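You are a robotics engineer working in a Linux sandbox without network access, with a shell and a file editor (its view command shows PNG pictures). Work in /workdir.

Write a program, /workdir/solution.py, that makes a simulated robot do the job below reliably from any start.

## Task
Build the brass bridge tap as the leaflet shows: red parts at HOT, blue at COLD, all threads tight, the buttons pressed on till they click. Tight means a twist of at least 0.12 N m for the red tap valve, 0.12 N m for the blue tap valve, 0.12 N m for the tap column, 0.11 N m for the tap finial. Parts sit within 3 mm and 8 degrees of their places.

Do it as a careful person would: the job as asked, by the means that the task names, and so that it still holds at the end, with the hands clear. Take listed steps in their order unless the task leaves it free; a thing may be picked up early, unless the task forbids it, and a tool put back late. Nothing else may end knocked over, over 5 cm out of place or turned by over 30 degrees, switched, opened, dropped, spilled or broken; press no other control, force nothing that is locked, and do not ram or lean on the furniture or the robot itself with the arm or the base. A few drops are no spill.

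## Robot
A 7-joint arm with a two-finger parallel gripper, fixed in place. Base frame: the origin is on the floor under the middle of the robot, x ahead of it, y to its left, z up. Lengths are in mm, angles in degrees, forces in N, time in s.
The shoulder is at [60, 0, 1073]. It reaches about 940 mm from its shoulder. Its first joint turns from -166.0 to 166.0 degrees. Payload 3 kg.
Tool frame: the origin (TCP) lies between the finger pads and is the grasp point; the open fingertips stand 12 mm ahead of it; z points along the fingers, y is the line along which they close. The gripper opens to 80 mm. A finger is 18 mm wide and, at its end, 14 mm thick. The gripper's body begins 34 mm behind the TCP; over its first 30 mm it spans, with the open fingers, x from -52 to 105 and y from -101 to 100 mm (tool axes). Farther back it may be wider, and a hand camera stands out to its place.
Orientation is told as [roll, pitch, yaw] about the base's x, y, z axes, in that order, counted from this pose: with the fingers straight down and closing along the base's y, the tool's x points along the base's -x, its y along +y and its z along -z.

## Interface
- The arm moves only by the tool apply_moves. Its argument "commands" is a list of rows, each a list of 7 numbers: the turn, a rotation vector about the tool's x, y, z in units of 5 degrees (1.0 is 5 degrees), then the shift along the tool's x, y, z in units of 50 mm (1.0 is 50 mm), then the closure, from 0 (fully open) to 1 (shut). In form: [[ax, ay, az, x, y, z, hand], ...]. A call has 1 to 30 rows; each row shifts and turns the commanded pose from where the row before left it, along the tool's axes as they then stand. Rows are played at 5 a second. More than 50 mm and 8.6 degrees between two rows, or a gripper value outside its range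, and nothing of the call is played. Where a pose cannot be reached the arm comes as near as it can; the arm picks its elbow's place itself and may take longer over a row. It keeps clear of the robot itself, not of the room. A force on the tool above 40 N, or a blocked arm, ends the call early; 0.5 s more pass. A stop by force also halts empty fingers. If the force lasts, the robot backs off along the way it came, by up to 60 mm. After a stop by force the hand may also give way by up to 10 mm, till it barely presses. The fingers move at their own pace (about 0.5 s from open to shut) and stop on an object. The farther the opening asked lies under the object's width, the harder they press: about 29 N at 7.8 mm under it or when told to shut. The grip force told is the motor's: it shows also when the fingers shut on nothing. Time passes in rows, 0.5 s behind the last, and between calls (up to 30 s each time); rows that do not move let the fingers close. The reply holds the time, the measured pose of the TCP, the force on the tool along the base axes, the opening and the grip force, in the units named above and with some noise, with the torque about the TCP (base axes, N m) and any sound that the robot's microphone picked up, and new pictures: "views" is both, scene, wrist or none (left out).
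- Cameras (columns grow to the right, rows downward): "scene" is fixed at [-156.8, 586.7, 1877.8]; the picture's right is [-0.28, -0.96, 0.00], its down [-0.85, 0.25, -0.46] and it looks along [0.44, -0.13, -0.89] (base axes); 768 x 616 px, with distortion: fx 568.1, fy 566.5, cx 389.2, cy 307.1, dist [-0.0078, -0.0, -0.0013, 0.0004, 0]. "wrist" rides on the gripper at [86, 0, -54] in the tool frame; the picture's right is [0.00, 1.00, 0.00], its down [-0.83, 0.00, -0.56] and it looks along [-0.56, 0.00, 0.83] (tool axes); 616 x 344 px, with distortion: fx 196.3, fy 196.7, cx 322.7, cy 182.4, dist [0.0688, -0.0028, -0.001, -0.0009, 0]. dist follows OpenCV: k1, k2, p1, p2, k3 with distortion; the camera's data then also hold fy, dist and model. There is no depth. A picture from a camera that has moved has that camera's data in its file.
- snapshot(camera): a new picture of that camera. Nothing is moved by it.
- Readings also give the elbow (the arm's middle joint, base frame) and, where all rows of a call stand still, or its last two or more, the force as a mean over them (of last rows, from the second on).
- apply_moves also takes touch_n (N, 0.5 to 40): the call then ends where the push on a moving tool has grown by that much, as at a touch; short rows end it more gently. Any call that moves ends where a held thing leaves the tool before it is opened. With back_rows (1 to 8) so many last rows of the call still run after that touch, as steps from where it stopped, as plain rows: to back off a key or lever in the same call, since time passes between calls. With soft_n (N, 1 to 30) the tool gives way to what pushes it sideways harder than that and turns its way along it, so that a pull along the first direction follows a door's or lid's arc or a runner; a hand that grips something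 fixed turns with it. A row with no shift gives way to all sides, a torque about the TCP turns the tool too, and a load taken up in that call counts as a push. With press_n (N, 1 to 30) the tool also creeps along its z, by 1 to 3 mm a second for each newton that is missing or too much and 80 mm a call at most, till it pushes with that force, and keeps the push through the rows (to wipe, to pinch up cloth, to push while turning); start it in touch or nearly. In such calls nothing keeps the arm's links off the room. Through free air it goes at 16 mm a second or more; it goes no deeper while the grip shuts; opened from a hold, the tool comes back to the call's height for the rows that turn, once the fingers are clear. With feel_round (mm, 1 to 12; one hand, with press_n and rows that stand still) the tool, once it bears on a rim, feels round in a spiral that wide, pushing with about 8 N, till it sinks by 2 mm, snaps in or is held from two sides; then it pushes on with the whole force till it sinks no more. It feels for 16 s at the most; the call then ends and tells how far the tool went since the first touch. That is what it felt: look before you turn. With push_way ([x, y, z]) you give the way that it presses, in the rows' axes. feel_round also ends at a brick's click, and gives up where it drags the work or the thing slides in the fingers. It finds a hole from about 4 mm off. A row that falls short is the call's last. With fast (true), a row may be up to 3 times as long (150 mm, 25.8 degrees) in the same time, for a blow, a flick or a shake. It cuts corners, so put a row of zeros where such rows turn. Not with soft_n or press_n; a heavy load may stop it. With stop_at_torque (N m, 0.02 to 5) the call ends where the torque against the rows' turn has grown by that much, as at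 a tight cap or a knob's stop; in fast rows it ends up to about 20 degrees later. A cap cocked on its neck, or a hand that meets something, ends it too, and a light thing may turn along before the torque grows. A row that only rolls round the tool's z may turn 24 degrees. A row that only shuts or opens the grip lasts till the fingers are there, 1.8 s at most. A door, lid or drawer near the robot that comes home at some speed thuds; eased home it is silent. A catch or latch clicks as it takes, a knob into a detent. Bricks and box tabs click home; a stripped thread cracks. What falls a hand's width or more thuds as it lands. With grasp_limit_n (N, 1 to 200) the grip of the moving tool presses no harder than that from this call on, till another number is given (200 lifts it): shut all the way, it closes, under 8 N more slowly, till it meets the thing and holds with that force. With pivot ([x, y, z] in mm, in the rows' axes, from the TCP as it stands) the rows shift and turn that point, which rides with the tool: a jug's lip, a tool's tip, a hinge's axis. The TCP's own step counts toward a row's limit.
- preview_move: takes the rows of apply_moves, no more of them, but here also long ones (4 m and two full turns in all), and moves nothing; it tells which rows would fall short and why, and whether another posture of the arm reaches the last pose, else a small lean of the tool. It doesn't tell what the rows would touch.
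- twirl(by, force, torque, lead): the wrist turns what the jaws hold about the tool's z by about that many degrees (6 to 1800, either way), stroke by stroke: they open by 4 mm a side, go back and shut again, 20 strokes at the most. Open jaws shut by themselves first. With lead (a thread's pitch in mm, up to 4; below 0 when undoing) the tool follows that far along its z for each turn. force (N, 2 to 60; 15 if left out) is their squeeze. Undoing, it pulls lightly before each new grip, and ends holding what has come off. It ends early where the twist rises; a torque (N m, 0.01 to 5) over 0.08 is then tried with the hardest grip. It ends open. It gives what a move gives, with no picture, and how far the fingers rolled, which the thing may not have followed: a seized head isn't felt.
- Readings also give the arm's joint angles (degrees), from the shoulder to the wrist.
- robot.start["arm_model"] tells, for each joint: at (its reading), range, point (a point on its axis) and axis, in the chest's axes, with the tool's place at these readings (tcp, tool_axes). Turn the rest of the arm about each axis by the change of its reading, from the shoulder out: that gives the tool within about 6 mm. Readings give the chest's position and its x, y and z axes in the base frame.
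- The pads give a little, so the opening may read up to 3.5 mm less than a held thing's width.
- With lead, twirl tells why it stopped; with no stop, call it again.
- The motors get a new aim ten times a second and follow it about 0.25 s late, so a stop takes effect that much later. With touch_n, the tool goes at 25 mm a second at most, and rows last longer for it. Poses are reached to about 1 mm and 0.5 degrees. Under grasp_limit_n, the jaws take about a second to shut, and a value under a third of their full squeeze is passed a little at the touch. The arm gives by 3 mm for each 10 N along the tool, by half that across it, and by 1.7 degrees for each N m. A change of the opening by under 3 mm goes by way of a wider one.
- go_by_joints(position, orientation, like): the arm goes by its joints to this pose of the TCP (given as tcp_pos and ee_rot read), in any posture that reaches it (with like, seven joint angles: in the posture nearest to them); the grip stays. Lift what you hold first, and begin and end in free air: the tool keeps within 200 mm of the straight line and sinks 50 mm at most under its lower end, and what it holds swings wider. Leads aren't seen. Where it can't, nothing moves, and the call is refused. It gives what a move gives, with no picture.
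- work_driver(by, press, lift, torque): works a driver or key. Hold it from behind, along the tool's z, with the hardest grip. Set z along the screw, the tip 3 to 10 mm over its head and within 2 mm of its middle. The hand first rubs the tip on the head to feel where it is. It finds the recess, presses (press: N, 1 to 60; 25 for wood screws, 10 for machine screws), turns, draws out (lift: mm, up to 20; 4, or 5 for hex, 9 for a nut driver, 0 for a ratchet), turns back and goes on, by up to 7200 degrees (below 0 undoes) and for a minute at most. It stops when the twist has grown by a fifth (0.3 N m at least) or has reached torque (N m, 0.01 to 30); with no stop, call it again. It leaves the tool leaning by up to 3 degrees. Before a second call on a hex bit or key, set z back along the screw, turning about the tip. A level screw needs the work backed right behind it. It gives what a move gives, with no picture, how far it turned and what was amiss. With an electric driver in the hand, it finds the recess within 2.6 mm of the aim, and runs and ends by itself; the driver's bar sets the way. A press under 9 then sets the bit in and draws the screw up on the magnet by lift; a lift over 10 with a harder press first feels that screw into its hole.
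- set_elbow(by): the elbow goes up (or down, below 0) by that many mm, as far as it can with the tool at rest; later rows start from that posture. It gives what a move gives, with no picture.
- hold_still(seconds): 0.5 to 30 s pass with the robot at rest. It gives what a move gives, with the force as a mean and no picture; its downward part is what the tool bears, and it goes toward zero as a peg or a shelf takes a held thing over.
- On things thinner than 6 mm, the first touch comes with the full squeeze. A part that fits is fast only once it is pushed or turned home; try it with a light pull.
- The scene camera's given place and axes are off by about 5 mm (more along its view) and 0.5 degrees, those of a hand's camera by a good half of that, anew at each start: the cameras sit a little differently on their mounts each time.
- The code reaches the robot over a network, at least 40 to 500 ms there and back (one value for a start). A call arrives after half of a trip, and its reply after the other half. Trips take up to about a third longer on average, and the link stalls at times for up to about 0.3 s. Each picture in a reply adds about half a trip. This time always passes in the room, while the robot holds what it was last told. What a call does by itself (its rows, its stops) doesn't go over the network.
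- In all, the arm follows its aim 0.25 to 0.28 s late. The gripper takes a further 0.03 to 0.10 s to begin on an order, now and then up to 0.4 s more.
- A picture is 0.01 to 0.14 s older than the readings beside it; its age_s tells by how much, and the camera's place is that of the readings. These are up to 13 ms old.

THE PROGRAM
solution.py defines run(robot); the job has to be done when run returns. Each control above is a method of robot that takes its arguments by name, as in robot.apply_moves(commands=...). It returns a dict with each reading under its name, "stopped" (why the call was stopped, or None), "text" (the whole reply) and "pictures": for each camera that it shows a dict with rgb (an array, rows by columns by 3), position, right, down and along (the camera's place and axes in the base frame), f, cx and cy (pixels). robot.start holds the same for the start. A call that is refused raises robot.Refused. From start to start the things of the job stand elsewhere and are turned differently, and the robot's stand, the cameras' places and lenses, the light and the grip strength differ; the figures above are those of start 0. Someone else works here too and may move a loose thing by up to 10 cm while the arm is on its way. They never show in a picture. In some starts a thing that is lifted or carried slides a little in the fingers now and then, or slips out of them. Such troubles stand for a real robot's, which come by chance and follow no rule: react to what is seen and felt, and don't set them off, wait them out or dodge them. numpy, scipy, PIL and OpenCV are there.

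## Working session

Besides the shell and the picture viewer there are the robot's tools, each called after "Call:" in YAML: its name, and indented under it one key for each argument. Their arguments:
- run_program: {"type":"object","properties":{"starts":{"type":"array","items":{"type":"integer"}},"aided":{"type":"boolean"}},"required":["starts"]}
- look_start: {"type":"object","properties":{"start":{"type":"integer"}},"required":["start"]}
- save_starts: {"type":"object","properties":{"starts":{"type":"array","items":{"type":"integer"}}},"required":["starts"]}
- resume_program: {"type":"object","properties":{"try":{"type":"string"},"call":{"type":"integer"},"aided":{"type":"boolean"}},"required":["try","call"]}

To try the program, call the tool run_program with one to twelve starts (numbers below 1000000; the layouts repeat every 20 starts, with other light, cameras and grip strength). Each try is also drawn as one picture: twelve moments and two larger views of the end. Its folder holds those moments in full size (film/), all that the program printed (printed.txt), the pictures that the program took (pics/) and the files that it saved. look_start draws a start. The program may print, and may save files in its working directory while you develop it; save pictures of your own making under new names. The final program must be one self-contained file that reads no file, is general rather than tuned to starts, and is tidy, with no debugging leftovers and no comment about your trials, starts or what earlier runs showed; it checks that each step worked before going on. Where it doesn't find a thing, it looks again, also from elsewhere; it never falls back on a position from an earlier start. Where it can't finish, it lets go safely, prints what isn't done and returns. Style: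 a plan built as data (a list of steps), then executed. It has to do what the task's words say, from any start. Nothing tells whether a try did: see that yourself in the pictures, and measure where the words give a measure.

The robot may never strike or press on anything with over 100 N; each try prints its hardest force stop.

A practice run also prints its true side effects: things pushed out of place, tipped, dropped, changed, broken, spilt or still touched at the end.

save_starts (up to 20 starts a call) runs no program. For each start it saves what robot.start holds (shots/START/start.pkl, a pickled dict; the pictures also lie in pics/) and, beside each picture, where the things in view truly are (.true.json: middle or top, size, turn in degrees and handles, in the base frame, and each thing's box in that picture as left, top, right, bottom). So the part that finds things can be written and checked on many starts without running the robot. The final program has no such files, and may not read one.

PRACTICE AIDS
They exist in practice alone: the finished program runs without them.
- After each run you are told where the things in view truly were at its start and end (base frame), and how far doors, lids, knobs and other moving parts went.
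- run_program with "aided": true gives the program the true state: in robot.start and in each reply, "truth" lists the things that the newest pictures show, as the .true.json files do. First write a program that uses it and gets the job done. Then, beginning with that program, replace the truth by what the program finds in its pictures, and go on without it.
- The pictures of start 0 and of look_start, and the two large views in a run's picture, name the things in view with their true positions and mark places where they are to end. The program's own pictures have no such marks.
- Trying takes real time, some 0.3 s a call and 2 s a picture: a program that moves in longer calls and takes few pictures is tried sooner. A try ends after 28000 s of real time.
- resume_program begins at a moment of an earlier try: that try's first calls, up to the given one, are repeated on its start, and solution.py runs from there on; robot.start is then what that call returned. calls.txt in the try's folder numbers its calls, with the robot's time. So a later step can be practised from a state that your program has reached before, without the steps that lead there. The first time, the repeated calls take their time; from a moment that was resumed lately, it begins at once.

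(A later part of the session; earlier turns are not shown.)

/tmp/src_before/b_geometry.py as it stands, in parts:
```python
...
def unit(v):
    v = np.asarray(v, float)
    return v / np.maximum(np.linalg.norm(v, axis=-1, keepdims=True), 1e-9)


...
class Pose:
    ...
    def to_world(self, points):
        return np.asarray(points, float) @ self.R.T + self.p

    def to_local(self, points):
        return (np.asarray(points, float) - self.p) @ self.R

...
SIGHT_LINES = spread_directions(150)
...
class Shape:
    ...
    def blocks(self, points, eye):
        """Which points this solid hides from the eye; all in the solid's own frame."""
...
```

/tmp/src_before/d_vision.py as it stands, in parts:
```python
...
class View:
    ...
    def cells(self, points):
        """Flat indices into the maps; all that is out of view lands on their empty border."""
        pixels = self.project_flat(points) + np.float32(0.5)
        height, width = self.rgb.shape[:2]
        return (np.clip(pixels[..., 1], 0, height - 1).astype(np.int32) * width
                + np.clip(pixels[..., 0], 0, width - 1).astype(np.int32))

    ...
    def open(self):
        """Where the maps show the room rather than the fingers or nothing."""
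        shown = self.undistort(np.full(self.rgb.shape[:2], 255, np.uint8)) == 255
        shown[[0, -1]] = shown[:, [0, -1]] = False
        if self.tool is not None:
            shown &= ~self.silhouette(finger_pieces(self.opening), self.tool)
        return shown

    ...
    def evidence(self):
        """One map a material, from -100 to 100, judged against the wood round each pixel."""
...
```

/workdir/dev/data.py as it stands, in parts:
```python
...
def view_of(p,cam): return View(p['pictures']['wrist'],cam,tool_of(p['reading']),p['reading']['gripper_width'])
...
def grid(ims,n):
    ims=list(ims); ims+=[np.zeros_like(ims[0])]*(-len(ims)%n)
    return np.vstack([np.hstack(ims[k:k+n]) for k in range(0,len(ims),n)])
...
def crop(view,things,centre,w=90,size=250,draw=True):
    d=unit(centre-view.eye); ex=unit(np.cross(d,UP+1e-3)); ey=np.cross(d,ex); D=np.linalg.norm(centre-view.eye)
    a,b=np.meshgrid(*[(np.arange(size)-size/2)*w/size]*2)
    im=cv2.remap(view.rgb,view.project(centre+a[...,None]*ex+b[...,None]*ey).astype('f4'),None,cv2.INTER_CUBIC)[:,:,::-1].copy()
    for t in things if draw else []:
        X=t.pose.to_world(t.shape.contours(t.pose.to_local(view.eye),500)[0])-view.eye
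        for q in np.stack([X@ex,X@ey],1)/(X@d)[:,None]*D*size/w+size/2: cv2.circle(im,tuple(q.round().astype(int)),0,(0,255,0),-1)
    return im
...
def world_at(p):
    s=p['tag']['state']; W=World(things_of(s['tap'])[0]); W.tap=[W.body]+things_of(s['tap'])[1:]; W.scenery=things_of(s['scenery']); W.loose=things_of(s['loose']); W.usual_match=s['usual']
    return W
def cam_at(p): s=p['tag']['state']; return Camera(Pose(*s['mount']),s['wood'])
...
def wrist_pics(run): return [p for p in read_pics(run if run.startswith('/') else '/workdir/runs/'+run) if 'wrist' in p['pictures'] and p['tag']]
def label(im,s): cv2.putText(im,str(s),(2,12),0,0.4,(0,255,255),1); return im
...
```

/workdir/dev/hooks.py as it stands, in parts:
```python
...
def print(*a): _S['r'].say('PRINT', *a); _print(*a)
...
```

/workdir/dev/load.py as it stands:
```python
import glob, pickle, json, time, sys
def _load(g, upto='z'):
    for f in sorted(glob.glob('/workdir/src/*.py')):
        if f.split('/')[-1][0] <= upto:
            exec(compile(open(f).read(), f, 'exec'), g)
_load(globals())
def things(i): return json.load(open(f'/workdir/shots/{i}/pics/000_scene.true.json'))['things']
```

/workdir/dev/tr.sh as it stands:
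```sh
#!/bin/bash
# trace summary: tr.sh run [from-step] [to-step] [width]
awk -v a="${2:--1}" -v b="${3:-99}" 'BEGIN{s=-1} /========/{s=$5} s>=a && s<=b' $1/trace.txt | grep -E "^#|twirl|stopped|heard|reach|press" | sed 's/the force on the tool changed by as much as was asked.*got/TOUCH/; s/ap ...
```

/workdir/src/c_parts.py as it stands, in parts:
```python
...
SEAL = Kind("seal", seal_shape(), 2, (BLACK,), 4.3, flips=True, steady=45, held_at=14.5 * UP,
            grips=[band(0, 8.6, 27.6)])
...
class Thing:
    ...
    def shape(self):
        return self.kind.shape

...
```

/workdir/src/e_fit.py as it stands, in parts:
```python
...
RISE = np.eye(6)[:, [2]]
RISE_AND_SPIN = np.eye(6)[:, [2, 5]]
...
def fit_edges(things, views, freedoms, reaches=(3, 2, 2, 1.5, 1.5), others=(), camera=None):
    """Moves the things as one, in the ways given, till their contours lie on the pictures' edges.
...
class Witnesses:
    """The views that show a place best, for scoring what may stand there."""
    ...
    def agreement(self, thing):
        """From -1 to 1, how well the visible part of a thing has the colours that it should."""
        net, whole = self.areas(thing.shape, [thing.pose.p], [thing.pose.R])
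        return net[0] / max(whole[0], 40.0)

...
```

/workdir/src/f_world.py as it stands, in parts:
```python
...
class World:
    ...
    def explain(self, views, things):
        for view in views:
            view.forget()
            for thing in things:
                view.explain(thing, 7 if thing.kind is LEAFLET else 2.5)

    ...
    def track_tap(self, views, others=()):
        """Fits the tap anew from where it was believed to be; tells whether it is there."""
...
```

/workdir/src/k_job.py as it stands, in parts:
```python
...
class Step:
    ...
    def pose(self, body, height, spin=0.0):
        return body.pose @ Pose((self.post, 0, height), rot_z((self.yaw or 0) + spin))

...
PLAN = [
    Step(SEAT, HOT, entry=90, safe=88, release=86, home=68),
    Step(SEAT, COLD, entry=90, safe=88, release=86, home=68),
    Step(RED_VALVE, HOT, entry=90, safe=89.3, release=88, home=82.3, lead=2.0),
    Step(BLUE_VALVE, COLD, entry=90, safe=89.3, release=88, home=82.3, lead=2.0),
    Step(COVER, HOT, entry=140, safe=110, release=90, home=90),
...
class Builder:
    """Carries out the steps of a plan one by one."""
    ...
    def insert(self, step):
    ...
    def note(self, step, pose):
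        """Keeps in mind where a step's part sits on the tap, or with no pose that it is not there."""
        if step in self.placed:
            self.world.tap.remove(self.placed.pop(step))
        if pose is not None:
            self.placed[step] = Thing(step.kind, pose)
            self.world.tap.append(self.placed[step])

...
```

```bash
cd /workdir; bash dev/tr.sh runs/014_start42 12 14 190 | grep -v "track_tap True" | head -70; cat src/e_fit.py
```

```text
# > carry_out ======== 12 spout at the middle post t=812.0 cpu=176
# < inspect spout c=[550.3,330.,946.1] tilt=5 m=0.47 err=[-0.7,0.,-1.9] truetilt=4 cpu=4.8
# > pick spout cost=0.0 open=29 lean=5
# < pick held p=[70.3,0.,36.6] tilt=[0.,0.,0.] w=15.4
# < measure_held held p=[69.3,-0.,36.9] tilt=[0.,-0.6,0.] cpu=2.1
315 n=28 touch=5 t=853.3 p=[251.7,470.2,1140.0] F=[0.3,-0.3,-1.0] T=[-0.03,0.07,0.01] w=15.4 g=44.6 stopped in row 8: TOUCH
316 n=10 press=5 feel_=3 t=861.4 p=[249.8,469.0,1093.0] F=[0.1,-0.1,-1.5] T=[0.01,0.05,0.01] w=15.4 g=44.3  the tool went since the first touch: [-1.7, -0.9, -46.4] stopped in row 10: it san
# < lower True foot=155.1
# < gauge spout at the middle post dz=-1.8 yaw=-0.5 tilt=0 views=1 cpu=1.9
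# > carry_out ======== 13 seal at the middle post t=865.0 cpu=187
# < inspect seal c=[674.2,262.8,915.5] tilt=47 m=0.36 err=[-0.8,-1.2,-0.5] truetilt=42 cpu=2.1
# > shift seal
# > pick seal cost=4.2 open=41.6 lean=14
# < pick held p=[-5.,-0.3,11.] tilt=[0.,-60.,0.] w=26.5
# > put_down 
# < measure_held held p=[-4.7,-0.3,9.5] tilt=[0.,-60.,0.]
331 n=10 touch=2.5 t=891.5 p=[589.5,245.5,931.6] F=[0.9,0.1,0.3] T=[-0.03,-0.02,0.02] w=26.5 g=44.2 stopped in row 10: TOUCH
# < put_down seal c=[592.6,245.8,924.9] tilt=28 m=0.50 err=[-2.4,-1.2,4.9] truetilt=0 cpu=1.5
# < inspect seal c=[594.3,245.5,920.2] tilt=0 m=0.34 err=[-0.7,-1.5,0.2] truetilt=0 cpu=1.5
# > pick seal cost=3.4 open=41.6 lean=0
# < pick held p=[0.5,0.,14.3] tilt=[0.,0.,0.] w=26.0
# < measure_held held p=[0.5,-0.,14.1] tilt=[0.,0.,0.]
347 n=13 touch=5 t=918.8 p=[297.7,521.1,1116.9] F=[0.0,-0.2,0.4] T=[0.03,0.03,0.01] w=26.0 g=43.6 stopped in row 9: TOUCH
348 n=10 press=5 feel_=3 t=922.3 p=[297.5,520.8,1110.6] F=[0.0,-0.2,1.3] T=[0.05,-0.01,-0.01] w=26.0 g=44.1  the tool went since the first touch: [-0.2, -0.3, -6.3] stopped in row 10: it san
# < lower True foot=192.6
# < gauge seal at the middle post None views=1
# < gauge seal at the middle post dz=0.5 yaw=0.0 tilt=0 views=2 cpu=1.1
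# > carry_out ======== 14 finial at the middle post t=931.2 cpu=201
# < inspect finial c=[83.3,652.,939.4] tilt=0 m=0.41 err=[0.3,-1.,0.4] truetilt=0 cpu=2.0
# > pick finial cost=0.7 open=39.4 lean=0
# < pick held p=[0.2,0.,15.7] tilt=[0.,0.,0.] w=24.6
# < measure_held held p=[0.2,0.,15.4] tilt=[0.,0.,0.]
371 n=6 touch=5 t=961.3 p=[297.2,522.0,1127.9] F=[-0.4,0.0,-0.2] T=[-0.08,-0.04,0.0] w=24.6 g=44.4 stopped in row 5: TOUCH
# < lower True foot=208.6
372 twirl by=1800 force=16 torqu=0.2 lead=1.0 t=1025.2 p=[296.8,522.1,1123.4] F=[-0.9,-0.1,-0.1] T=[0.02,0.0,0.0] w=39.0 g=0.0  fingers rolled: 1100.0 strokes: 7
373 twirl by=1800 force=16 torqu=0.2 lead=1.0 t=1087.2 p=[297.2,522.2,1121.0] F=[0.0,-0.1,0.0] T=[0.01,0.01,-0.04] w=39.0 g=0.0  fingers rolled: 890.0 strokes: 6
374 twirl by=1800 force=16 torqu=0.2 lead=1.0 t=1149.3 p=[297.4,522.5,1119.4] F=[0.4,0.1,0.0] T=[0.03,0.07,-0.03] w=39.2 g=0.1  fingers rolled: 515.0 strokes: 7
375 twirl by=1800 force=16 torqu=0.2 lead=1.0 t=1226.0 p=[297.3,522.2,1119.3] F=[0.3,0.8,-0.1] T=[0.01,0.0,-0.01] w=39.1 g=0.0  fingers rolled: 670.0 strokes: 9 stopped: the twist at the wri
# < gauge finial at the middle post dz=0.9 yaw=0.0 tilt=0 views=1
# < gauge handle at HOT dz=-0.5 yaw=-1.7 tilt=0 views=2 cpu=1.4
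# < gauge handle at COLD None views=2
# < gauge red button at HOT None views=2
# < gauge blue button at COLD dz=-0.0 yaw=0.0 tilt=0 views=2
# < gauge spout at the middle post dz=-0.1 yaw=-6.2 tilt=0 views=2 cpu=1.6
# < gauge finial at the middle post dz=0.7 yaw=0.0 tilt=0 views=2
# ---------------------------------------------------------------- fitting shapes to pictures

SLIDE = np.eye(6)[:, :2]
SLIDE_AND_SPIN = np.eye(6)[:, [0, 1, 5]]
RISE = np.eye(6)[:, [2]]
RISE_AND_SPIN = np.eye(6)[:, [2, 5]]
UPRIGHT = np.eye(6)[:, [0, 1, 2, 5]]
FREE = np.eye(6)


@dataclass
class Edges:
    """Contour points of a thing in a view, and how many pixels off the picture's edges lie."""
    points: np.ndarray
    normals: np.ndarray
    scale: np.ndarray
    offset: np.ndarray
    strength: np.ndarray
    share_in_view: float

    @property
    def matching(self):
        return self.strength * np.exp(-self.offset ** 2)


def contrast_of(slope):
    """The strength of a change of colour, in which hue counts for more than brightness."""
    grey = slope.mean(-1, keepdims=True)
    return np.sqrt(grey[..., 0] ** 2 + 6 * ((slope - grey) ** 2).sum(-1))


def edge_shares(thing, view, poses):
    """For many poses near a thing's own, the share of its contours that would lie on edges."""
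    points, normals, _, _ = thing.shape.contours(thing.pose.to_local(view.eye), 600)
    seen = view.shows(thing.pose.to_world(points))
    points, normals = points[seen], normals[seen]
    across = unit(view.project_flat(thing.pose.to_world(points + normals))
                  - view.project_flat(thing.pose.to_world(points)))
    picture = np.sqrt(cv2.GaussianBlur(view.undistort(view.rgb.astype(np.float32)), (0, 0), 1.0))
    cells = view.cells(np.array([pose.to_world(points) for pose in poses], np.float32))
    slope = sum(cv2.Sobel(picture, cv2.CV_32F, *order).reshape(-1, 3)[cells] / 8 * across[:, [axis]]
                for axis, order in enumerate(((1, 0), (0, 1))))
    return np.minimum(contrast_of(slope) / 0.35, 1).sum(1) / max(len(points), 1)


def measure_edges(thing, view, reach, others=()):
    shape, pose = thing.shape, thing.pose
    points, normals, materials, outline = shape.contours(pose.to_local(view.eye),
                                                         int(np.clip(shape.radius * 9, 200, 700)))
    points, normals = pose.to_world(points), normals @ pose.R.T
    pixels = view.project(points)
    keep = view.shows(points) & np.all((pixels > reach + 3) & (pixels < view.size - reach - 4), axis=1)
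    for other in others:
        if other is not thing:
            keep[keep] = ~other.shape.blocks(other.pose.to_local(points[keep] + normals[keep] * 0.5),
                                             other.pose.to_local(view.eye))
    if not keep.any():
        return None
    points, normals, pixels = points[keep], normals[keep], pixels[keep]
    outward = view.project(points + normals) - pixels
    across, scale = unit(outward)[:, None], np.linalg.norm(outward, axis=1)
    steps = np.arange(-reach - 1, reach + 1.01, 0.5)
    line = pixels[:, None] + steps[:, None] * across
    profile = sum(np.sqrt(cv2.remap(view.rgb, (line + side * across[..., ::-1] * (1, -1)).astype(np.float32),
                                    None, cv2.INTER_LINEAR), dtype=np.float32) for side in (-1, 0, 1)) / 3
    contrast = contrast_of(profile[:, 2:] - profile[:, :-2])
    steps = steps[1:-1]
    inner, outer = (view.evidence.ravel()[
        view.cells(points[:, None] + normals[:, None] * ((steps + side) / scale[:, None])[..., None])
        + materials[keep, None] * view.open.size].astype(float) for side in (-2, 2))
    fitting = np.exp(outline[keep, None] * (inner - outer) / 160)
    best = np.clip((contrast * fitting * np.exp(-0.5 * (steps / reach) ** 2)).argmax(1), 1, len(steps) - 2)
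    before, peak, after = (contrast[np.arange(len(best)), best + k] for k in (-1, 0, 1))
    offset = steps[best] + 0.5 * np.clip(0.5 * (before - after) / np.minimum(before - 2 * peak + after, -1e-6), -1, 1)
    strength = np.clip(peak / 0.8, 0, 1) ** 2 * (peak >= before) * (peak >= after)
    return Edges(points, normals, scale, offset, strength, keep.mean())


def fit_edges(things, views, freedoms, reaches=(3, 2, 2, 1.5, 1.5), others=(), camera=None):
    """Moves the things as one, in the ways given, till their contours lie on the pictures' edges.

    With a camera, its mount is corrected along with them. Tells the share of contours that match.
    """
    count = freedoms.shape[1]
    match = 0.0
    for reach in reaches:
        centre = things[0].centre
        rows, offsets, strengths = [], [], []
        for thing, view in itertools.product(things, views):
            edges = measure_edges(thing, view, reach, [*things, *others])
            if edges is None:
                continue
            levers = np.radians(np.cross(edges.points - centre, edges.normals))
            row = np.hstack([edges.normals, levers]) @ freedoms
            if camera is not None:
                levers = np.radians(np.cross(edges.points - view.eye, edges.normals))
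                row = np.hstack([row, -edges.normals @ view.pose.R, -levers @ view.pose.R])
            rows.append(row * edges.scale[:, None])
            offsets.append(edges.offset)
            strengths.append(edges.strength)
        if not rows:
            return 0.0
        rows, offsets, strengths = np.vstack(rows), np.concatenate(offsets), np.concatenate(strengths)
        match = np.mean(strengths * np.exp(-offsets ** 2))
        weighted = rows.T * strengths / (1 + (3 * offsets / reach) ** 2)
        step = np.linalg.solve(weighted @ rows + 0.05 * np.eye(rows.shape[1]), weighted @ offsets)
        motion = freedoms @ step[:count]
        for thing in things:
            thing.pose = thing.pose.turned(turns(motion[3:]), centre).moved(motion[:3])
        if camera is not None:
            camera.mount = camera.mount @ Pose(step[-6:-3], turns(step[-3:]))
    return match


class Witnesses:
    """The views that show a place best, for scoring what may stand there."""

    def __init__(self, views, place, most=5, spread=9.0):
        ring = place + spread * vec((0, 0, 0), (1, 0, 0), (-1, 0, 0), (0, 1, 0), (0, -1, 0))
        weights = np.array([view.shows(ring).mean() / np.linalg.norm(view.eye - place) for view in views])
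        order = [i for i in np.argsort(-weights)[:most] if weights[i] > 0]
        self.views = [views[i] for i in order]
        self.weights = weights[order] / max(weights[order].sum(), 1e-9)
        self.place = place

    def areas(self, shape, positions, rotations):
        """For each pose, the area in mm2 that agrees less that which does not, and all in view."""
        points, materials, shown = shape.patches
        rotations = np.asarray(rotations, np.float32)
        placed = points @ rotations.transpose(0, 2, 1) + np.asarray(positions, np.float32)[:, None]
        net, whole = np.zeros(len(placed)), np.zeros(len(placed))
        for view, weight in zip(self.views, self.weights):
            area = shown[np.argmax((view.eye - self.place) @ rotations @ SIGHT_LINES.T, axis=1)]
            cells = view.cells(placed)
            net += weight / 100 * dot(area, view.evidence.ravel()[cells + materials * view.open.size])
            whole += weight * dot(area, view.open.ravel()[cells])
        return net, whole

    def area(self, thing):
        return self.areas(thing.shape, [thing.pose.p], [thing.pose.R])[0][0]

    def agreement(self, thing):
        """From -1 to 1, how well the visible part of a thing has the colours that it should."""
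        net, whole = self.areas(thing.shape, [thing.pose.p], [thing.pose.R])
        return net[0] / max(whole[0], 40.0)

    def clarity(self, thing, others):
        """The share of a thing's contours that show as edges, mainly in the second best view."""
        edges = [measure_edges(thing, view, 1.5, others) for view in self.views]
        shares = sorted([0, 0] + [found.matching.mean() * found.share_in_view for found in edges if found])
        return (shares[-1] + 2 * shares[-2]) / 3

    def on_wood(self):
        """The share of a ring round the place that shows wood or brass, as the table does."""
        ring = self.place + np.insert(circle(24) * 25, 2, 0, axis=1)
        return sum(weight * np.mean(view.evidence[[WOOD, WALNUT, BRASS]].reshape(3, -1)[:, view.cells(ring)].max(0) > 0)
                   for view, weight in zip(self.views, self.weights))

    def climb(self, shape, pose, floor, spread=1.0, rounds=7, freedoms=FREE):
        """Improves a pose by trying ever closer ones round it; gives its score and the pose."""
        sizes = np.where(freedoms[3:].any(0), min(14, 260 / shape.radius), 3.5) * spread
        noise = np.random.default_rng(0).standard_normal((rounds, 24, len(sizes))) * sizes @ freedoms.T
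        centre, R = pose.to_world(shape.centre), pose.R
        for number, draws in enumerate(noise):
            steps = np.vstack([np.zeros(6), draws, -draws]) * 0.78 ** number
            rotations = turns(steps[:, 3:]) @ R
            positions = centre + steps[:, :3] - rotations @ shape.centre
            sunk = floor - positions[:, 2] - (rotations[:, 2] @ shape.patches[0].T).min(1)
            scores = self.areas(shape, positions, rotations)[0] - 15 * np.maximum(sunk - 1, 0)
            step = steps[np.argsort(-scores)[:6]].mean(0)
            centre, R = centre + step[:3], turns(step[3:]) @ R
        pose = Pose(centre - R @ shape.centre, R)
        return self.areas(shape, [pose.p], [R])[0][0], pose

    def rate(self, kind, options, others=(), by_colour=True):
        """Fits each (pose, freedoms) to the edges; gives the things and their merits."""
        things = [Thing(kind, pose) for pose, _ in options]
        matches = np.array([fit_edges([thing], self.views, freedoms, (2.5, 2, 1.5, 1.5), others)
                            for thing, (_, freedoms) in zip(things, options)])
        areas = np.array([self.area(thing) for thing in things])
        return things, by_colour * areas / max(areas.max(), 100) + 1.5 * matches


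def attitudes(kind):
    """Rotations that cover the ways in which a part can stand, lean or lie."""
    if kind is SPOUT:
        tips = [turn(vec(0, 1, 0), 7)] + [turn(vec(1, 0, 0), roll) for roll in (-100, -75, 75, 100)]
        return np.array([rot_z(yaw) @ tip for tip in tips for yaw in range(0, 360, 8)])
    if kind.shape.radius > 30 and not kind.flips:
        tilts, step = (0, 88, 102), 10
    else:
        tilts, step = ((0, 30, 55, 90) if kind.flips else (0, 35, 70, 100, 130, 180)), 30
    spins = range(0, 90, 18) if kind is HANDLE else (0,)
    return np.array([turn(level(way), tilt) @ rot_z(spin) for tilt in tilts for spin in spins
                     for way in (range(0, 360, step) if tilt % 180 else (0,))])


def guesses(kind, witnesses, floor, count):
    """The best few clearly different poses of a part at the witnesses' place, with their scores."""
    rotations = attitudes(kind)
    positions = witnesses.place - rotations[:, :, 2] * kind.anchor
    clearance = positions[:, 2] + (rotations[:, 2] @ kind.shape.patches[0].T).min(1) - floor
    options = [positions + UP * (support - clearance)[:, None] for support in (0, 12, 22)]
    positions, rotations = np.vstack(options), np.tile(rotations, (3, 1, 1))
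    scores = witnesses.areas(kind.shape, positions, rotations)[0]
    chosen = []
    for i in np.argsort(-scores):
        pose = Pose(positions[i], rotations[i])
        differ = (pose.angle_to if kind is SPOUT else lambda other: angle_between(pose.axis, other.axis))
        if all(differ(other) > 50 for _, other in chosen):
            chosen.append((scores[i], pose))
            if len(chosen) == count:
                break
    return chosen


def find_on_post(kind, poses, views, others, spin_matters):
    """Fits a part from the first and the likeliest of some poses on a post; None if it is not there."""
    witnesses = Witnesses(views, poses[0].at(kind.anchor), spread=15)
    if not witnesses.views:
        return None
    scores = witnesses.areas(kind.shape, [pose.p for pose in poses], [pose.R for pose in poses])[0]
    freedoms = RISE_AND_SPIN if spin_matters else RISE
    options = [(poses[i], freedoms) for i in [0, *np.argsort(-scores)[:7]]]
    options.append((witnesses.climb(kind.shape, options[1][0], -np.inf)[1], FREE))
    things, merits = witnesses.rate(kind, options, others)
    merits[0] += 0.05
    merits[-1] -= 0.25 if len(views) > 1 and things[-1].pose.tilt > 8 else np.inf
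    best = things[merits.argmax()]
    return best.pose if witnesses.agreement(best) + fit_edges([best], views, freedoms, (1.5,), others) > 0.78 else None


def shows_in_bore(place, views, body):
    """Whether something that is not brass lies at a place down in one of the body's bores."""
    disc = place + np.insert(np.vstack([circle(16) * radius for radius in (2.5, 5.5, 7.5)]), 2, 0, axis=1)
    brass = []
    for view in views:
        seen = view.shows(disc) & ~body.shape.blocks(body.pose.to_local(disc), body.pose.to_local(view.eye))
        brass.extend(view.evidence[BRASS].ravel()[view.cells(disc[seen])])
    return len(brass) > 8 and np.mean(brass) < 25


def match_pattern(grid, layers, patterns, reach, yaws):
    """Best level placement of a pattern: one function of its own x and y for each layer."""
    steps = np.arange(-round(reach / grid.cell), round(reach / grid.cell) + 1) * grid.cell
    east, north = np.meshgrid(steps, steps)
    best = (-np.inf, None, None)
    for yaw in yaws:
        c, s = level(yaw)[:2]
        kernels = [pattern(c * east + s * north, c * north - s * east).astype(np.float32) for pattern in patterns]
        scores = sum(cv2.filter2D(layer, -1, kernel, borderType=cv2.BORDER_CONSTANT)
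                     for layer, kernel in zip(layers, kernels)) / sum(np.abs(k).sum() for k in kernels)
        cell = np.unravel_index(scores.argmax(), scores.shape)
        if scores[cell] > best[0]:
            best = (scores[cell], grid.place(*cell), yaw)
    return best


def outside(x, y, length, width):
    """How far points lie outside a rectangle; negative inside."""
    return np.maximum(np.abs(x) - length / 2, np.abs(y) - width / 2)


def spot_body(views, grid, floor):
    """A dark plate ringed by pale wood; the score and the pose, save for a half turn."""
    layers, _ = grid.mosaic(views, floor + BASE_SIZE[2], lambda view: view.evidence[[WALNUT]] / 100)
    plate = lambda x, y: (outside(x, y, *BASE_SIZE[:2]) < 0) - 1.0 * (np.abs(outside(x, y, *BASE_SIZE[:2]) - 22) < 14)
    walnut = np.where(layers[0] == 0, 0.15, (layers[0] + 0.6) / 1.6).astype(np.float32)
    score, place, yaw = match_pattern(grid, [walnut], [plate], 190, range(0, 180, 5))
    return score, Pose((*place, floor), rot_z(yaw))


def face_labels(pose, views):
    """The body's pose or its half turn, whichever has the red and the blue label in their places."""
    patch = np.array(list(itertools.product(range(-24, 25, 4), range(-8, 9, 4), [0])))

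    def labels(candidate):
        return sum(np.maximum(view.evidence[colour].ravel()[view.cells(candidate.to_world(patch + place))], 0).sum()
                   for colour, place in LABEL_PLACES.items() for view in views)
    return max(pose, pose @ Pose(R=rot_z(180)), key=labels)


def spot_leaflet(views, grid, floor, robot_place):
    """Its lower edge is a strip of paper with wood in front of it and beside it."""
    layers, _ = grid.mosaic(views, floor + 3, lambda view: view.evidence[[WHITE, WOOD]] / 100)
    paper = lambda x, y: 1.5 * (outside(x, y - 15, LEAFLET_WIDTH, 30) < 0)
    wood = lambda x, y: (1.0 * (outside(x, y + 12, LEAFLET_WIDTH, 24) < 0)
                         + 4.0 * (outside(np.abs(x) - LEAFLET_WIDTH / 2 - 22, y, 40, 16) < 0) - paper(x, y))
    away = round(heading(vec(*grid.place(grid.count / 2, grid.count / 2), 0) - robot_place)) - 90
    score, place, yaw = match_pattern(grid, layers, [paper, wood], 260, range(away - 60, away + 61, 3))
    return score, Pose((*place, floor), rot_z(yaw))


def spot_board(views, grid, floor, size):
    """A board's top is lighter than the shadow along its foot."""
    def rims(view):
        light = view.colours()[..., 0]
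        return [np.clip(light - cv2.GaussianBlur(light, (0, 0), 4), -0.1, 0.05) * 10]
    layers, _ = grid.mosaic(views, floor + size[2] - 2, rims)
    band = lambda x, y: (1.0 * (np.abs(outside(x, y, *size[:2]) + 5) < 3)
                         - (np.abs(outside(x, y, *size[:2]) - 2) < 3))
    score, place, yaw = match_pattern(grid, layers, [band], np.hypot(*size[:2]) / 2 + 8, np.arange(0, 180, 2.5))
    return score, Pose((*place, floor), rot_z(yaw))


def spot_colours(views, grid, floor):
    """(colour, place) for each small patch over the table on whose colour the views agree."""
    colours, heights = [BRASS, WHITE, BLACK, RED, BLUE], (6, 14, 24, 34, 46)
    shares = lambda view: np.maximum(view.evidence[colours], 0) / 100
    volume = np.array([grid.mosaic(views, floor + height, shares, 2.0)[0] for height in heights])
    blurred = lambda mm: ndimage.gaussian_filter(volume, (0, 0, mm / grid.cell, mm / grid.cell))
    volume = blurred(4) - blurred(24) * np.where(np.equal(colours, BRASS), 0, 2.0)[:, None, None]
    seeds = []
    for colour, layers in zip(colours, volume.swapaxes(0, 1)):
        best = layers.max(0)
        peaks = (best == ndimage.maximum_filter(best, int(22 / grid.cell))) & (best > 0.2)
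        for row, column in np.argwhere(peaks & (best > 0.45 * (colour == BRASS))):
            z = floor + heights[layers[:, row, column].argmax()]
            seeds.append((colour, vec(*grid.place(row, column), z)))
    return seeds
```

```bash
cd /workdir; for r in runs/013_* runs/014_*; do echo $r $(stat -c %y $r/start.pkl | cut -c12-19) $(stat -c %y $r/trace.txt | cut -c12-19) $(ls $r/pics | wc -l) $(tail -1 $r/trace.txt); done; cat tmp/i3.py tmp/i4.py; cat src/d_vision.py
```

```text
runs/013_start40 21:11:57 22:16:32 548 # end cpu 599.663030875 MB 348
runs/013_start42 21:12:01 21:48:38 448 # end cpu 376.247219611 MB 360
runs/013_start49 21:12:01 21:38:48 198 # end cpu 301.054016878 MB 345
runs/013_start54 21:12:01 22:15:55 626 # end cpu 430.274092385 MB 353
runs/014_start38 23:03:51 23:45:53 580 # end cpu 425.910820056 MB 355
runs/014_start42 23:03:50 23:53:15 592 # end cpu 389.89197641 MB 354
runs/014_start54 23:03:51 23:52:32 588 # end cpu 517.316256035 MB 335
import sys; sys.path.insert(0,'/workdir/dev')
from data import *
ims=[]
for run in sys.argv[1:]:
  for p in wrist_pics(run):
    if p['tag']['by'][0]=='finish':
        W=world_at(p); v=view_of(p,cam_at(p)); t=W.tap[-1]
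        ims.append(label(crop(v,[t],t.centre,110,220,draw=False),f"{p['n']} {t.kind.name}"))
cv2.imwrite('tmp/a.png',grid(ims,6))
import sys; sys.path.insert(0,'/workdir/dev')
from data import *
class H: arm=planner=None
for run in sys.argv[1:]:
  for p in wrist_pics(run):
    if p['tag']['by'][0]=='finish':
        W=world_at(p); v=view_of(p,cam_at(p)); k=p['tag']['step']; step=PLAN[k]
        H.world=W; B=Builder(H,PLAN); W.tap=[W.body]
        for s in PLAN[:k+1]: B.note(s,s.pose(W.body,s.home))
        W.track_tap([v]); t0=time.time(); o=B.gauge(step,[v])
        nxt=[s for s in PLAN[k+1:] if s.post==step.post]
        print(p['n'],step.kind.name,o and round(o.p[2]-W.floor-step.home,1),round(time.time()-t0,1),nxt and B.gauge(nxt[0],[v]),end='; ')
# ---------------------------------------------------------------- pictures

def finger_pieces(opening):
    """Convex point sets that enclose the two fingers, in the tool's frame."""
    gap = opening / 2
    tip = [(x, gap + y, z) for x in (-10, 10) for y in (-0.5, 15) for z in (-9, 13)]
    link = [(x, gap + y, z) for x in (-12, 12)
            for y, z in ((2, -8), (17, -8), (2, -22), (29, -30), (2, -48), (29, -48))]
    return [np.array(piece) * (1, side, 1) for piece in (tip, link) for side in (-1, 1)]


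@dataclass
class Camera:
    """The correction of a camera's given place, and the table wood's colour as it sees it."""
    mount: Pose = field(default_factory=Pose)
    wood: np.ndarray = None


class View:
    """A picture with its camera, and per pixel the evidence for and against each material."""

    def __init__(self, picture, camera, tool=None, opening=None):
        self.rgb = np.ascontiguousarray(picture["rgb"])
        self.size = vec(self.rgb.shape[1], self.rgb.shape[0])
        self.matrix = np.array([[picture["f"], 0, picture["cx"]],
                                [0, picture.get("fy", picture["f"]), picture["cy"]], [0, 0, 1]])
        self.distortion = np.array(picture.get("dist", np.zeros(5)), float)
        axes = np.column_stack([picture["right"], picture["down"], picture["along"]])
        self.given = Pose(picture["position"], Rotation.from_matrix(axes).as_matrix())
        self.camera, self.tool, self.opening = camera, tool, opening

    @property
    def pose(self):
        return self.given @ self.camera.mount

    @property
    def eye(self):
        return self.given.to_world(self.camera.mount.p)

    def project(self, points):
        """Pixels in the picture as taken; points behind the camera land outside it."""
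        local = self.pose.to_local(points)
        x, y = np.moveaxis(np.clip(local[..., :2] / np.maximum(local[..., 2:], 1e-3), -2.2, 2.2), -1, 0)
        k1, k2, p1, p2, k3 = self.distortion
        r2 = x * x + y * y
        gain = 1 + r2 * (k1 + r2 * (k2 + r2 * k3))
        bent = np.stack([x * gain + 2 * p1 * x * y + p2 * (r2 + 2 * x * x),
                         y * gain + 2 * p2 * x * y + p1 * (r2 + 2 * y * y)], axis=-1)
        return np.where(local[..., 2:] > 1, bent * np.diag(self.matrix)[:2] + self.matrix[:2, 2], -1e3)

    def project_flat(self, points):
        """Pixels in the undistorted maps."""
        lens = (self.pose.R @ self.matrix.T).astype(np.float32)
        rays = (points - self.eye.astype(np.float32)) @ lens
        return rays[..., :2] / np.maximum(rays[..., 2:], np.float32(1))

    def cells(self, points):
        """Flat indices into the maps; all that is out of view lands on their empty border."""
        pixels = self.project_flat(points) + np.float32(0.5)
        height, width = self.rgb.shape[:2]
        return (np.clip(pixels[..., 1], 0, height - 1).astype(np.int32) * width
                + np.clip(pixels[..., 0], 0, width - 1).astype(np.int32))

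    def undistort(self, image):
        return cv2.undistort(image, self.matrix, self.distortion)

    def colours(self):
        """Per pixel the logarithms of brightness, of red to green and of green to blue."""
        logs = np.log(cv2.GaussianBlur(self.undistort(self.rgb.astype(np.float32)), (0, 0), 0.6) + 4)
        return np.dstack([logs.mean(2), logs[..., 0] - logs[..., 1], logs[..., 1] - logs[..., 2]])

    def silhouette(self, pieces, pose, margin=0.0):
        """Mask of convex pieces at a pose, widened by a margin in mm."""
        mask = np.zeros(self.rgb.shape[:2], np.uint8)
        seen_from = self.pose.inverse() @ pose
        for piece in pieces:
            local = seen_from.to_world(piece)
            local = local[local[:, 2] > 8]
            if len(local):
                pixels = np.clip(local @ self.matrix[:2].T / local[:, 2:], -4000, 4000)
                outline = cv2.convexHull(np.round(pixels).astype(np.int32))
                cv2.fillConvexPoly(mask, outline, 1)
                rim = round(margin * self.matrix[0, 0] / local[:, 2].mean())
                if rim:
                    cv2.polylines(mask, [outline], True, 1, 2 * rim)
        return mask > 0

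    @cached_property
    def open(self):
        """Where the maps show the room rather than the fingers or nothing."""
        shown = self.undistort(np.full(self.rgb.shape[:2], 255, np.uint8)) == 255
        shown[[0, -1]] = shown[:, [0, -1]] = False
        if self.tool is not None:
            shown &= ~self.silhouette(finger_pieces(self.opening), self.tool)
        return shown

    @cached_property
    def evidence(self):
        """One map a material, from -100 to 100, judged against the wood round each pixel."""
        colours = self.colours()
        offset = colours - (wood_colour([self]) if self.camera.wood is None else self.camera.wood)
        offset = offset.astype(np.float32)
        coarse = offset[::4, ::4]
        woody = self.open[::4, ::4] * (np.abs(coarse) < (0.75, 0.07, 0.1)).all(2).astype(np.float32)
        local = (cv2.GaussianBlur(coarse * woody[..., None], (0, 0), 9)
                 / (cv2.GaussianBlur(woody, (0, 0), 9)[..., None] + 0.03))
        light, red, yellow = cv2.split(offset - cv2.resize(local, offset.shape[1::-1]))
        redness = ramp(red - 0.5 * np.maximum(yellow, 0), 0.27, 0.08)
        blueness = ramp(-yellow, 0.43, 0.08)
        grey = np.minimum.reduce([ramp(-yellow, 0.11, 0.06), ramp(-red, 0.04, 0.05), -blueness])
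        golden = ramp(yellow + 0.1 * np.clip(light, -0.8, 0.4), 0.075, 0.055)
        gleam = np.minimum(ramp(light, 0.2, 0.1), 0)
        maps = np.empty((7, *light.shape), np.float32)
        maps[BRASS] = np.minimum(np.maximum(golden, np.minimum(gleam, ramp(yellow, -0.2, 0.05))), -redness)
        maps[WHITE] = np.minimum(grey, ramp(light, -0.5, 0.2))
        maps[BLACK] = np.minimum(np.maximum(grey, ramp(-light, 1.1, 0.3) * (red < 0.05)), ramp(-light, 0.3, 0.2))
        maps[RED], maps[BLUE] = redness, blueness
        maps[WALNUT] = np.minimum.reduce([ramp(-light, 0.38, 0.15), ramp(red - 0.4 * yellow, 0.085, 0.04),
                                          -golden])
        maps[WOOD] = np.minimum.reduce([ramp(light, -0.7, 0.2), -grey, -golden, -maps[WALNUT], -redness,
                                        -blueness])
        return (maps * np.where(maps > 0, 100, 60) * self.open).astype(np.int8)

    def explain(self, thing, margin=2.0):
        """Wipes a known thing from the evidence, so that it counts neither for nor against others."""
        covered = self.silhouette(thing.shape.pieces, thing.pose, margin)
        self.evidence[:, covered] = 0
        self.open[covered] = False

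    def forget(self):
        """Undoes every explain."""
        self.__dict__.pop("evidence", None)
        self.__dict__.pop("open", None)

    def shows(self, points):
        return self.open.ravel()[self.cells(points)]


def wood_colour(views):
    """The commonest colour among the bright, yellowish pixels."""
    pixels = np.vstack([view.colours()[::3, ::3][view.open[::3, ::3]] for view in views])
    pixels = pixels[pixels[:, 2] > np.percentile(pixels[:, 2], 55)]
    return np.median(pixels[pixels[:, 0] > np.percentile(pixels[:, 0], 35)], axis=0)


class Grid:
    """A square of level cells round a point; rows run along y and columns along x."""

    def __init__(self, middle, reach, cell):
        self.cell = cell
        self.count = int(2 * reach / cell) + 1
        self.origin = np.asarray(middle[:2], float) - reach

    def place(self, row, column):
        return self.origin + np.stack([column, row], axis=-1) * self.cell

    def index(self, points):
        cells = np.clip((points[..., :2] - self.origin) / self.cell + 0.5, 0, self.count - 1).astype(np.int32)
        return cells[..., 1], cells[..., 0]

    def mosaic(self, views, z, maps, fewest=1.0):
        """The views' mean of some maps over the level z, and how many views show each cell."""
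        total, seen = 0, 0
        for view in views:
            frame = np.column_stack([vec(self.cell, 0, 0), vec(0, self.cell, 0), vec(*self.origin, z) - view.eye])
            homography = view.matrix @ view.pose.R.T @ frame
            layers = [cv2.warpPerspective(layer.astype(np.float32), homography, (self.count, self.count),
                                          flags=cv2.INTER_LINEAR | cv2.WARP_INVERSE_MAP)
                      for layer in (view.open, *maps(view))]
            steps = np.arange(self.count, dtype=np.float32)
            ahead = homography[2, 0] * steps + homography[2, 1] * steps[:, None] + homography[2, 2] > 1
            shown = ahead & (layers[0] > 0.99)
            total, seen = total + np.array(layers[1:]) * shown, seen + shown.astype(np.float32)
        return total / np.maximum(seen, fewest), seen
```

```bash
cd /workdir; cat > tmp/k1.py <<'EOF'
import sys; sys.path.insert(0,'/workdir/dev')
from data import *
ims=[]; import pickle
keep=[]
for run in ['013_start40','013_start42','013_start49','013_start54','014_start38','014_start42','014_start54']:
  for p in wrist_pics(run):
    if p['tag']['by'][0] in('withdraw','examine','disturbed'):
        keep.append((run,p))
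pickle.dump(keep,open('tmp/gauge_pics.pkl','wb'))
for run,p in keep:
    if p['tag']['step'] in (11,13) and run[:3]=='014':
        W=world_at(p); v=view_of(p,cam_at(p)); s=PLAN[p['tag']['step']]; t=Thing(s.kind,s.pose(W.body,s.home))
        W.track_tap([v])
        ims.append(label(crop(v,[t],t.centre,90,220,draw=False),f"{run[-2:]} {p['n']} {p['tag']['step']} {p['tag']['by'][0]}"))
cv2.imwrite('tmp/a.png',grid(ims,6)); print(len(keep))
EOF
python tmp/k1.py
```

```text
155
```

View /workdir/tmp/a.png

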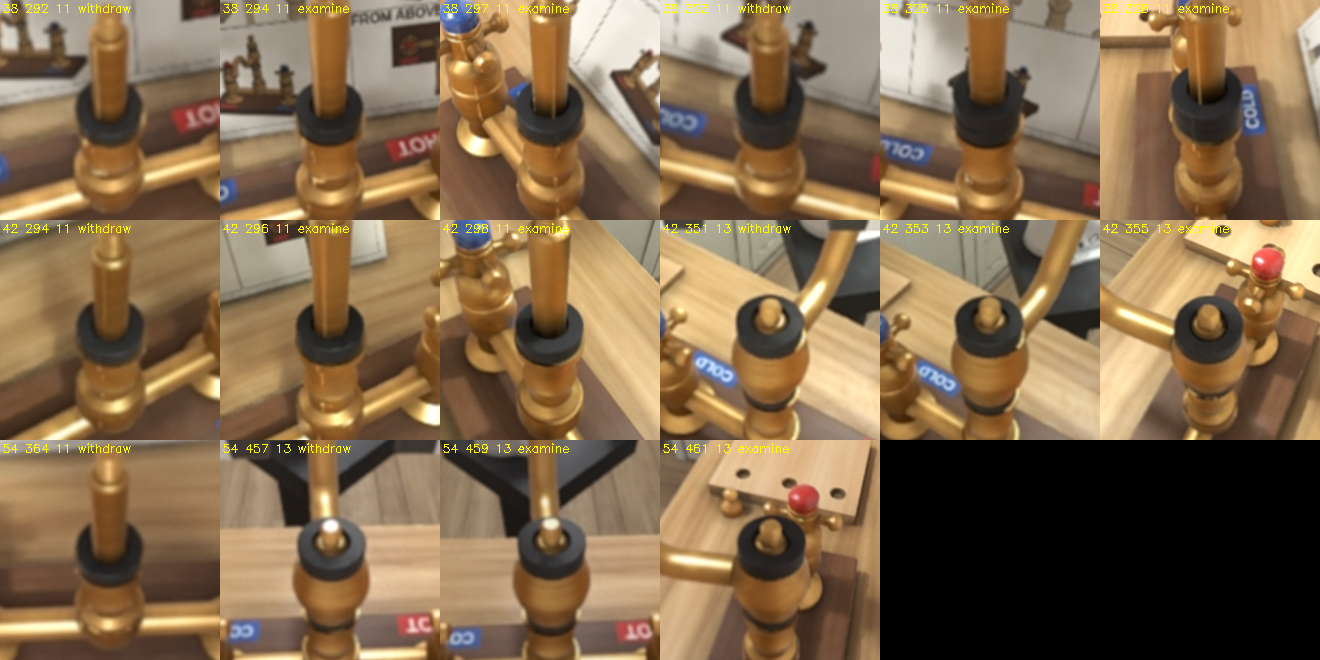

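```bash
cd /workdir; cat > tmp/k2.py <<'EOF'
import sys; sys.path.insert(0,'/workdir/dev')
from data import *
import pickle, collections
keep=pickle.load(open('tmp/gauge_pics.pkl','rb'))
class H: arm=planner=None
def agree(thing,views,others):
    pts,mat,shown=thing.shape.patches; net=whole=0
    for v in views:
        area=shown[np.argmax((v.eye-thing.centre)@thing.pose.R@SIGHT_LINES.T)].copy(); X=thing.pose.to_world(pts)
        for o in others: area[o.shape.blocks(o.pose.to_local(X+unit(v.eye-X)*1.5),o.pose.to_local(v.eye))]=0
        c=v.cells(X); net+=area@v.evidence.ravel()[c+mat*v.open.size]/100; whole+=area@v.open.ravel()[c]
    return net/max(whole,40)
res=collections.defaultdict(list)
for run,p in keep:
    k=p['tag']['step']
    if p['tag']['by'][0]=='disturbed' or (run[:3]=='013' and k>11) or (run=='014_start38' and p['n']>300) or (run=='014_start42' and p['n']>380) or (run=='014_start54' and 400<p['n']<430): continue
    W=world_at(p); v=view_of(p,cam_at(p)); step=PLAN[k]
    if step not in [s for s in PLAN if any(t.kind is s.kind and np.linalg.norm(t.pose.p-s.pose(W.body,s.home).p)<15 for t in W.tap)] and step.kind is not SEAL: continue
    H.world=W; B=Builder(H,PLAN); W.tap=[W.body]
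    for s in PLAN[:k+1]: B.note(s,s.pose(W.body,s.home))
    W.track_tap([v]); W.explain([v],[])
    nxt=[s for s in PLAN[k+1:] if s.post==step.post][:1]
    for s,tag in [(step,'+')]+[(s,'-') for s in nxt]:
        others=[t for t in W.tap if t is not B.placed.get(s)]
        t=Thing(s.kind,s.pose(W.body,s.home)); m=fit_edges([t],[v],RISE_AND_SPIN if s.yaw is not None else RISE,(2.5,2,1.5,1.5),others)
        a0=Witnesses([v],t.centre,spread=15).agreement(t); a1=agree(t,[v],others)
        res[s.kind.name.split()[-1],tag].append((a0,a1,m))
for key in sorted(res):
    r=np.array(res[key]); print(key,len(r),'a0 %.2f..%.2f..%.2f | a1 %.2f..%.2f..%.2f | m %.2f..%.2f..%.2f'%tuple(np.percentile(r,(0,50,100),axis=0).T.ravel()),'| sum %.2f..%.2f'%((r[:,1]+r[:,2]).min(),(r[:,1]+r[:,2]).max()))
print(np.round(res['seal','+'],2).T)
EOF
time python tmp/k2.py
```

```text
('button', '+') 16 a0 0.61..0.68..0.84 | a1 0.61..0.68..0.84 | m 0.17..0.32..0.58 | sum 0.80..1.43
('button', '-') 14 a0 -0.47..-0.42..-0.40 | a1 -0.47..-0.42..-0.40 | m 0.24..0.28..0.40 | sum -0.18..-0.00
('column', '+') 11 a0 0.88..0.94..0.96 | a1 0.88..0.94..0.96 | m 0.31..0.37..0.44 | sum 1.19..1.38
('cover', '+') 14 a0 0.75..0.88..0.97 | a1 0.71..0.87..0.97 | m 0.27..0.40..0.58 | sum 0.98..1.49
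('cover', '-') 14 a0 0.09..0.34..0.44 | a1 0.02..0.25..0.40 | m 0.08..0.14..0.22 | sum 0.13..0.55
('finial', '+') 1 a0 0.77..0.77..0.77 | a1 0.77..0.77..0.77 | m 0.47..0.47..0.47 | sum 1.25..1.25
('finial', '-') 6 a0 -0.39..-0.33..-0.19 | a1 -0.39..-0.33..-0.19 | m 0.10..0.15..0.19 | sum -0.22..-0.09
('handle', '+') 14 a0 0.82..0.89..0.94 | a1 0.80..0.88..0.93 | m 0.33..0.39..0.48 | sum 1.15..1.41
('handle', '-') 14 a0 0.07..0.20..0.33 | a1 0.02..0.15..0.31 | m 0.05..0.10..0.15 | sum 0.08..0.45
('seal', '+') 24 a0 0.31..0.44..0.61 | a1 0.43..0.59..0.80 | m 0.10..0.37..0.53 | sum 0.79..1.18
('seal', '-') 15 a0 -0.44..-0.25..0.00 | a1 -0.45..-0.33..0.00 | m 0.07..0.11..0.40 | sum -0.28..0.35
('seat', '+') 14 a0 -0.60..-0.60..-0.53 | a1 -0.60..-0.60..-0.38 | m 0.31..0.42..0.64 | sum -0.29..0.11
('spout', '+') 4 a0 0.52..0.57..0.61 | a1 0.50..0.55..0.59 | m 0.21..0.26..0.33 | sum 0.72..0.90
('spout', '-') 18 a0 -0.39..-0.10..0.04 | a1 -0.47..-0.27..-0.00 | m 0.06..0.08..0.15 | sum -0.41..0.08
('valve', '+') 14 a0 0.73..0.82..0.93 | a1 0.70..0.80..0.93 | m 0.22..0.38..0.48 | sum 1.00..1.35
('valve', '-') 14 a0 -0.16..-0.02..0.43 | a1 -0.21..-0.08..0.41 | m 0.03..0.08..0.15 | sum -0.18..0.52
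[[0.33 0.31 0.38 0.48 0.61 0.34 0.46 0.44 0.5  0.57 0.6  0.33 0.42 0.44 0.37 0.42 0.5  0.41 0.44 0.6  0.33 0.36 0.44 0.49]
 [0.46 0.43 0.52 0.66 0.8  0.46 0.59 0.54 0.68 0.77 0.79 0.48 0.61 0.59 0.49 0.55 0.72 0.55 0.6  0.71 0.48 0.53 0.62 0.64]
 [0.47 0.53 0.46 0.5  0.38 0.33 0.46 0.31 0.22 0.23 0.1  0.35 0.27 0.4  0.41 0.45 0.33 0.3  0.32 0.23 0.44 0.38 0.38 0.34]]
real	0m34.818s
user	0m30.345s
sys	0m6.526s
```

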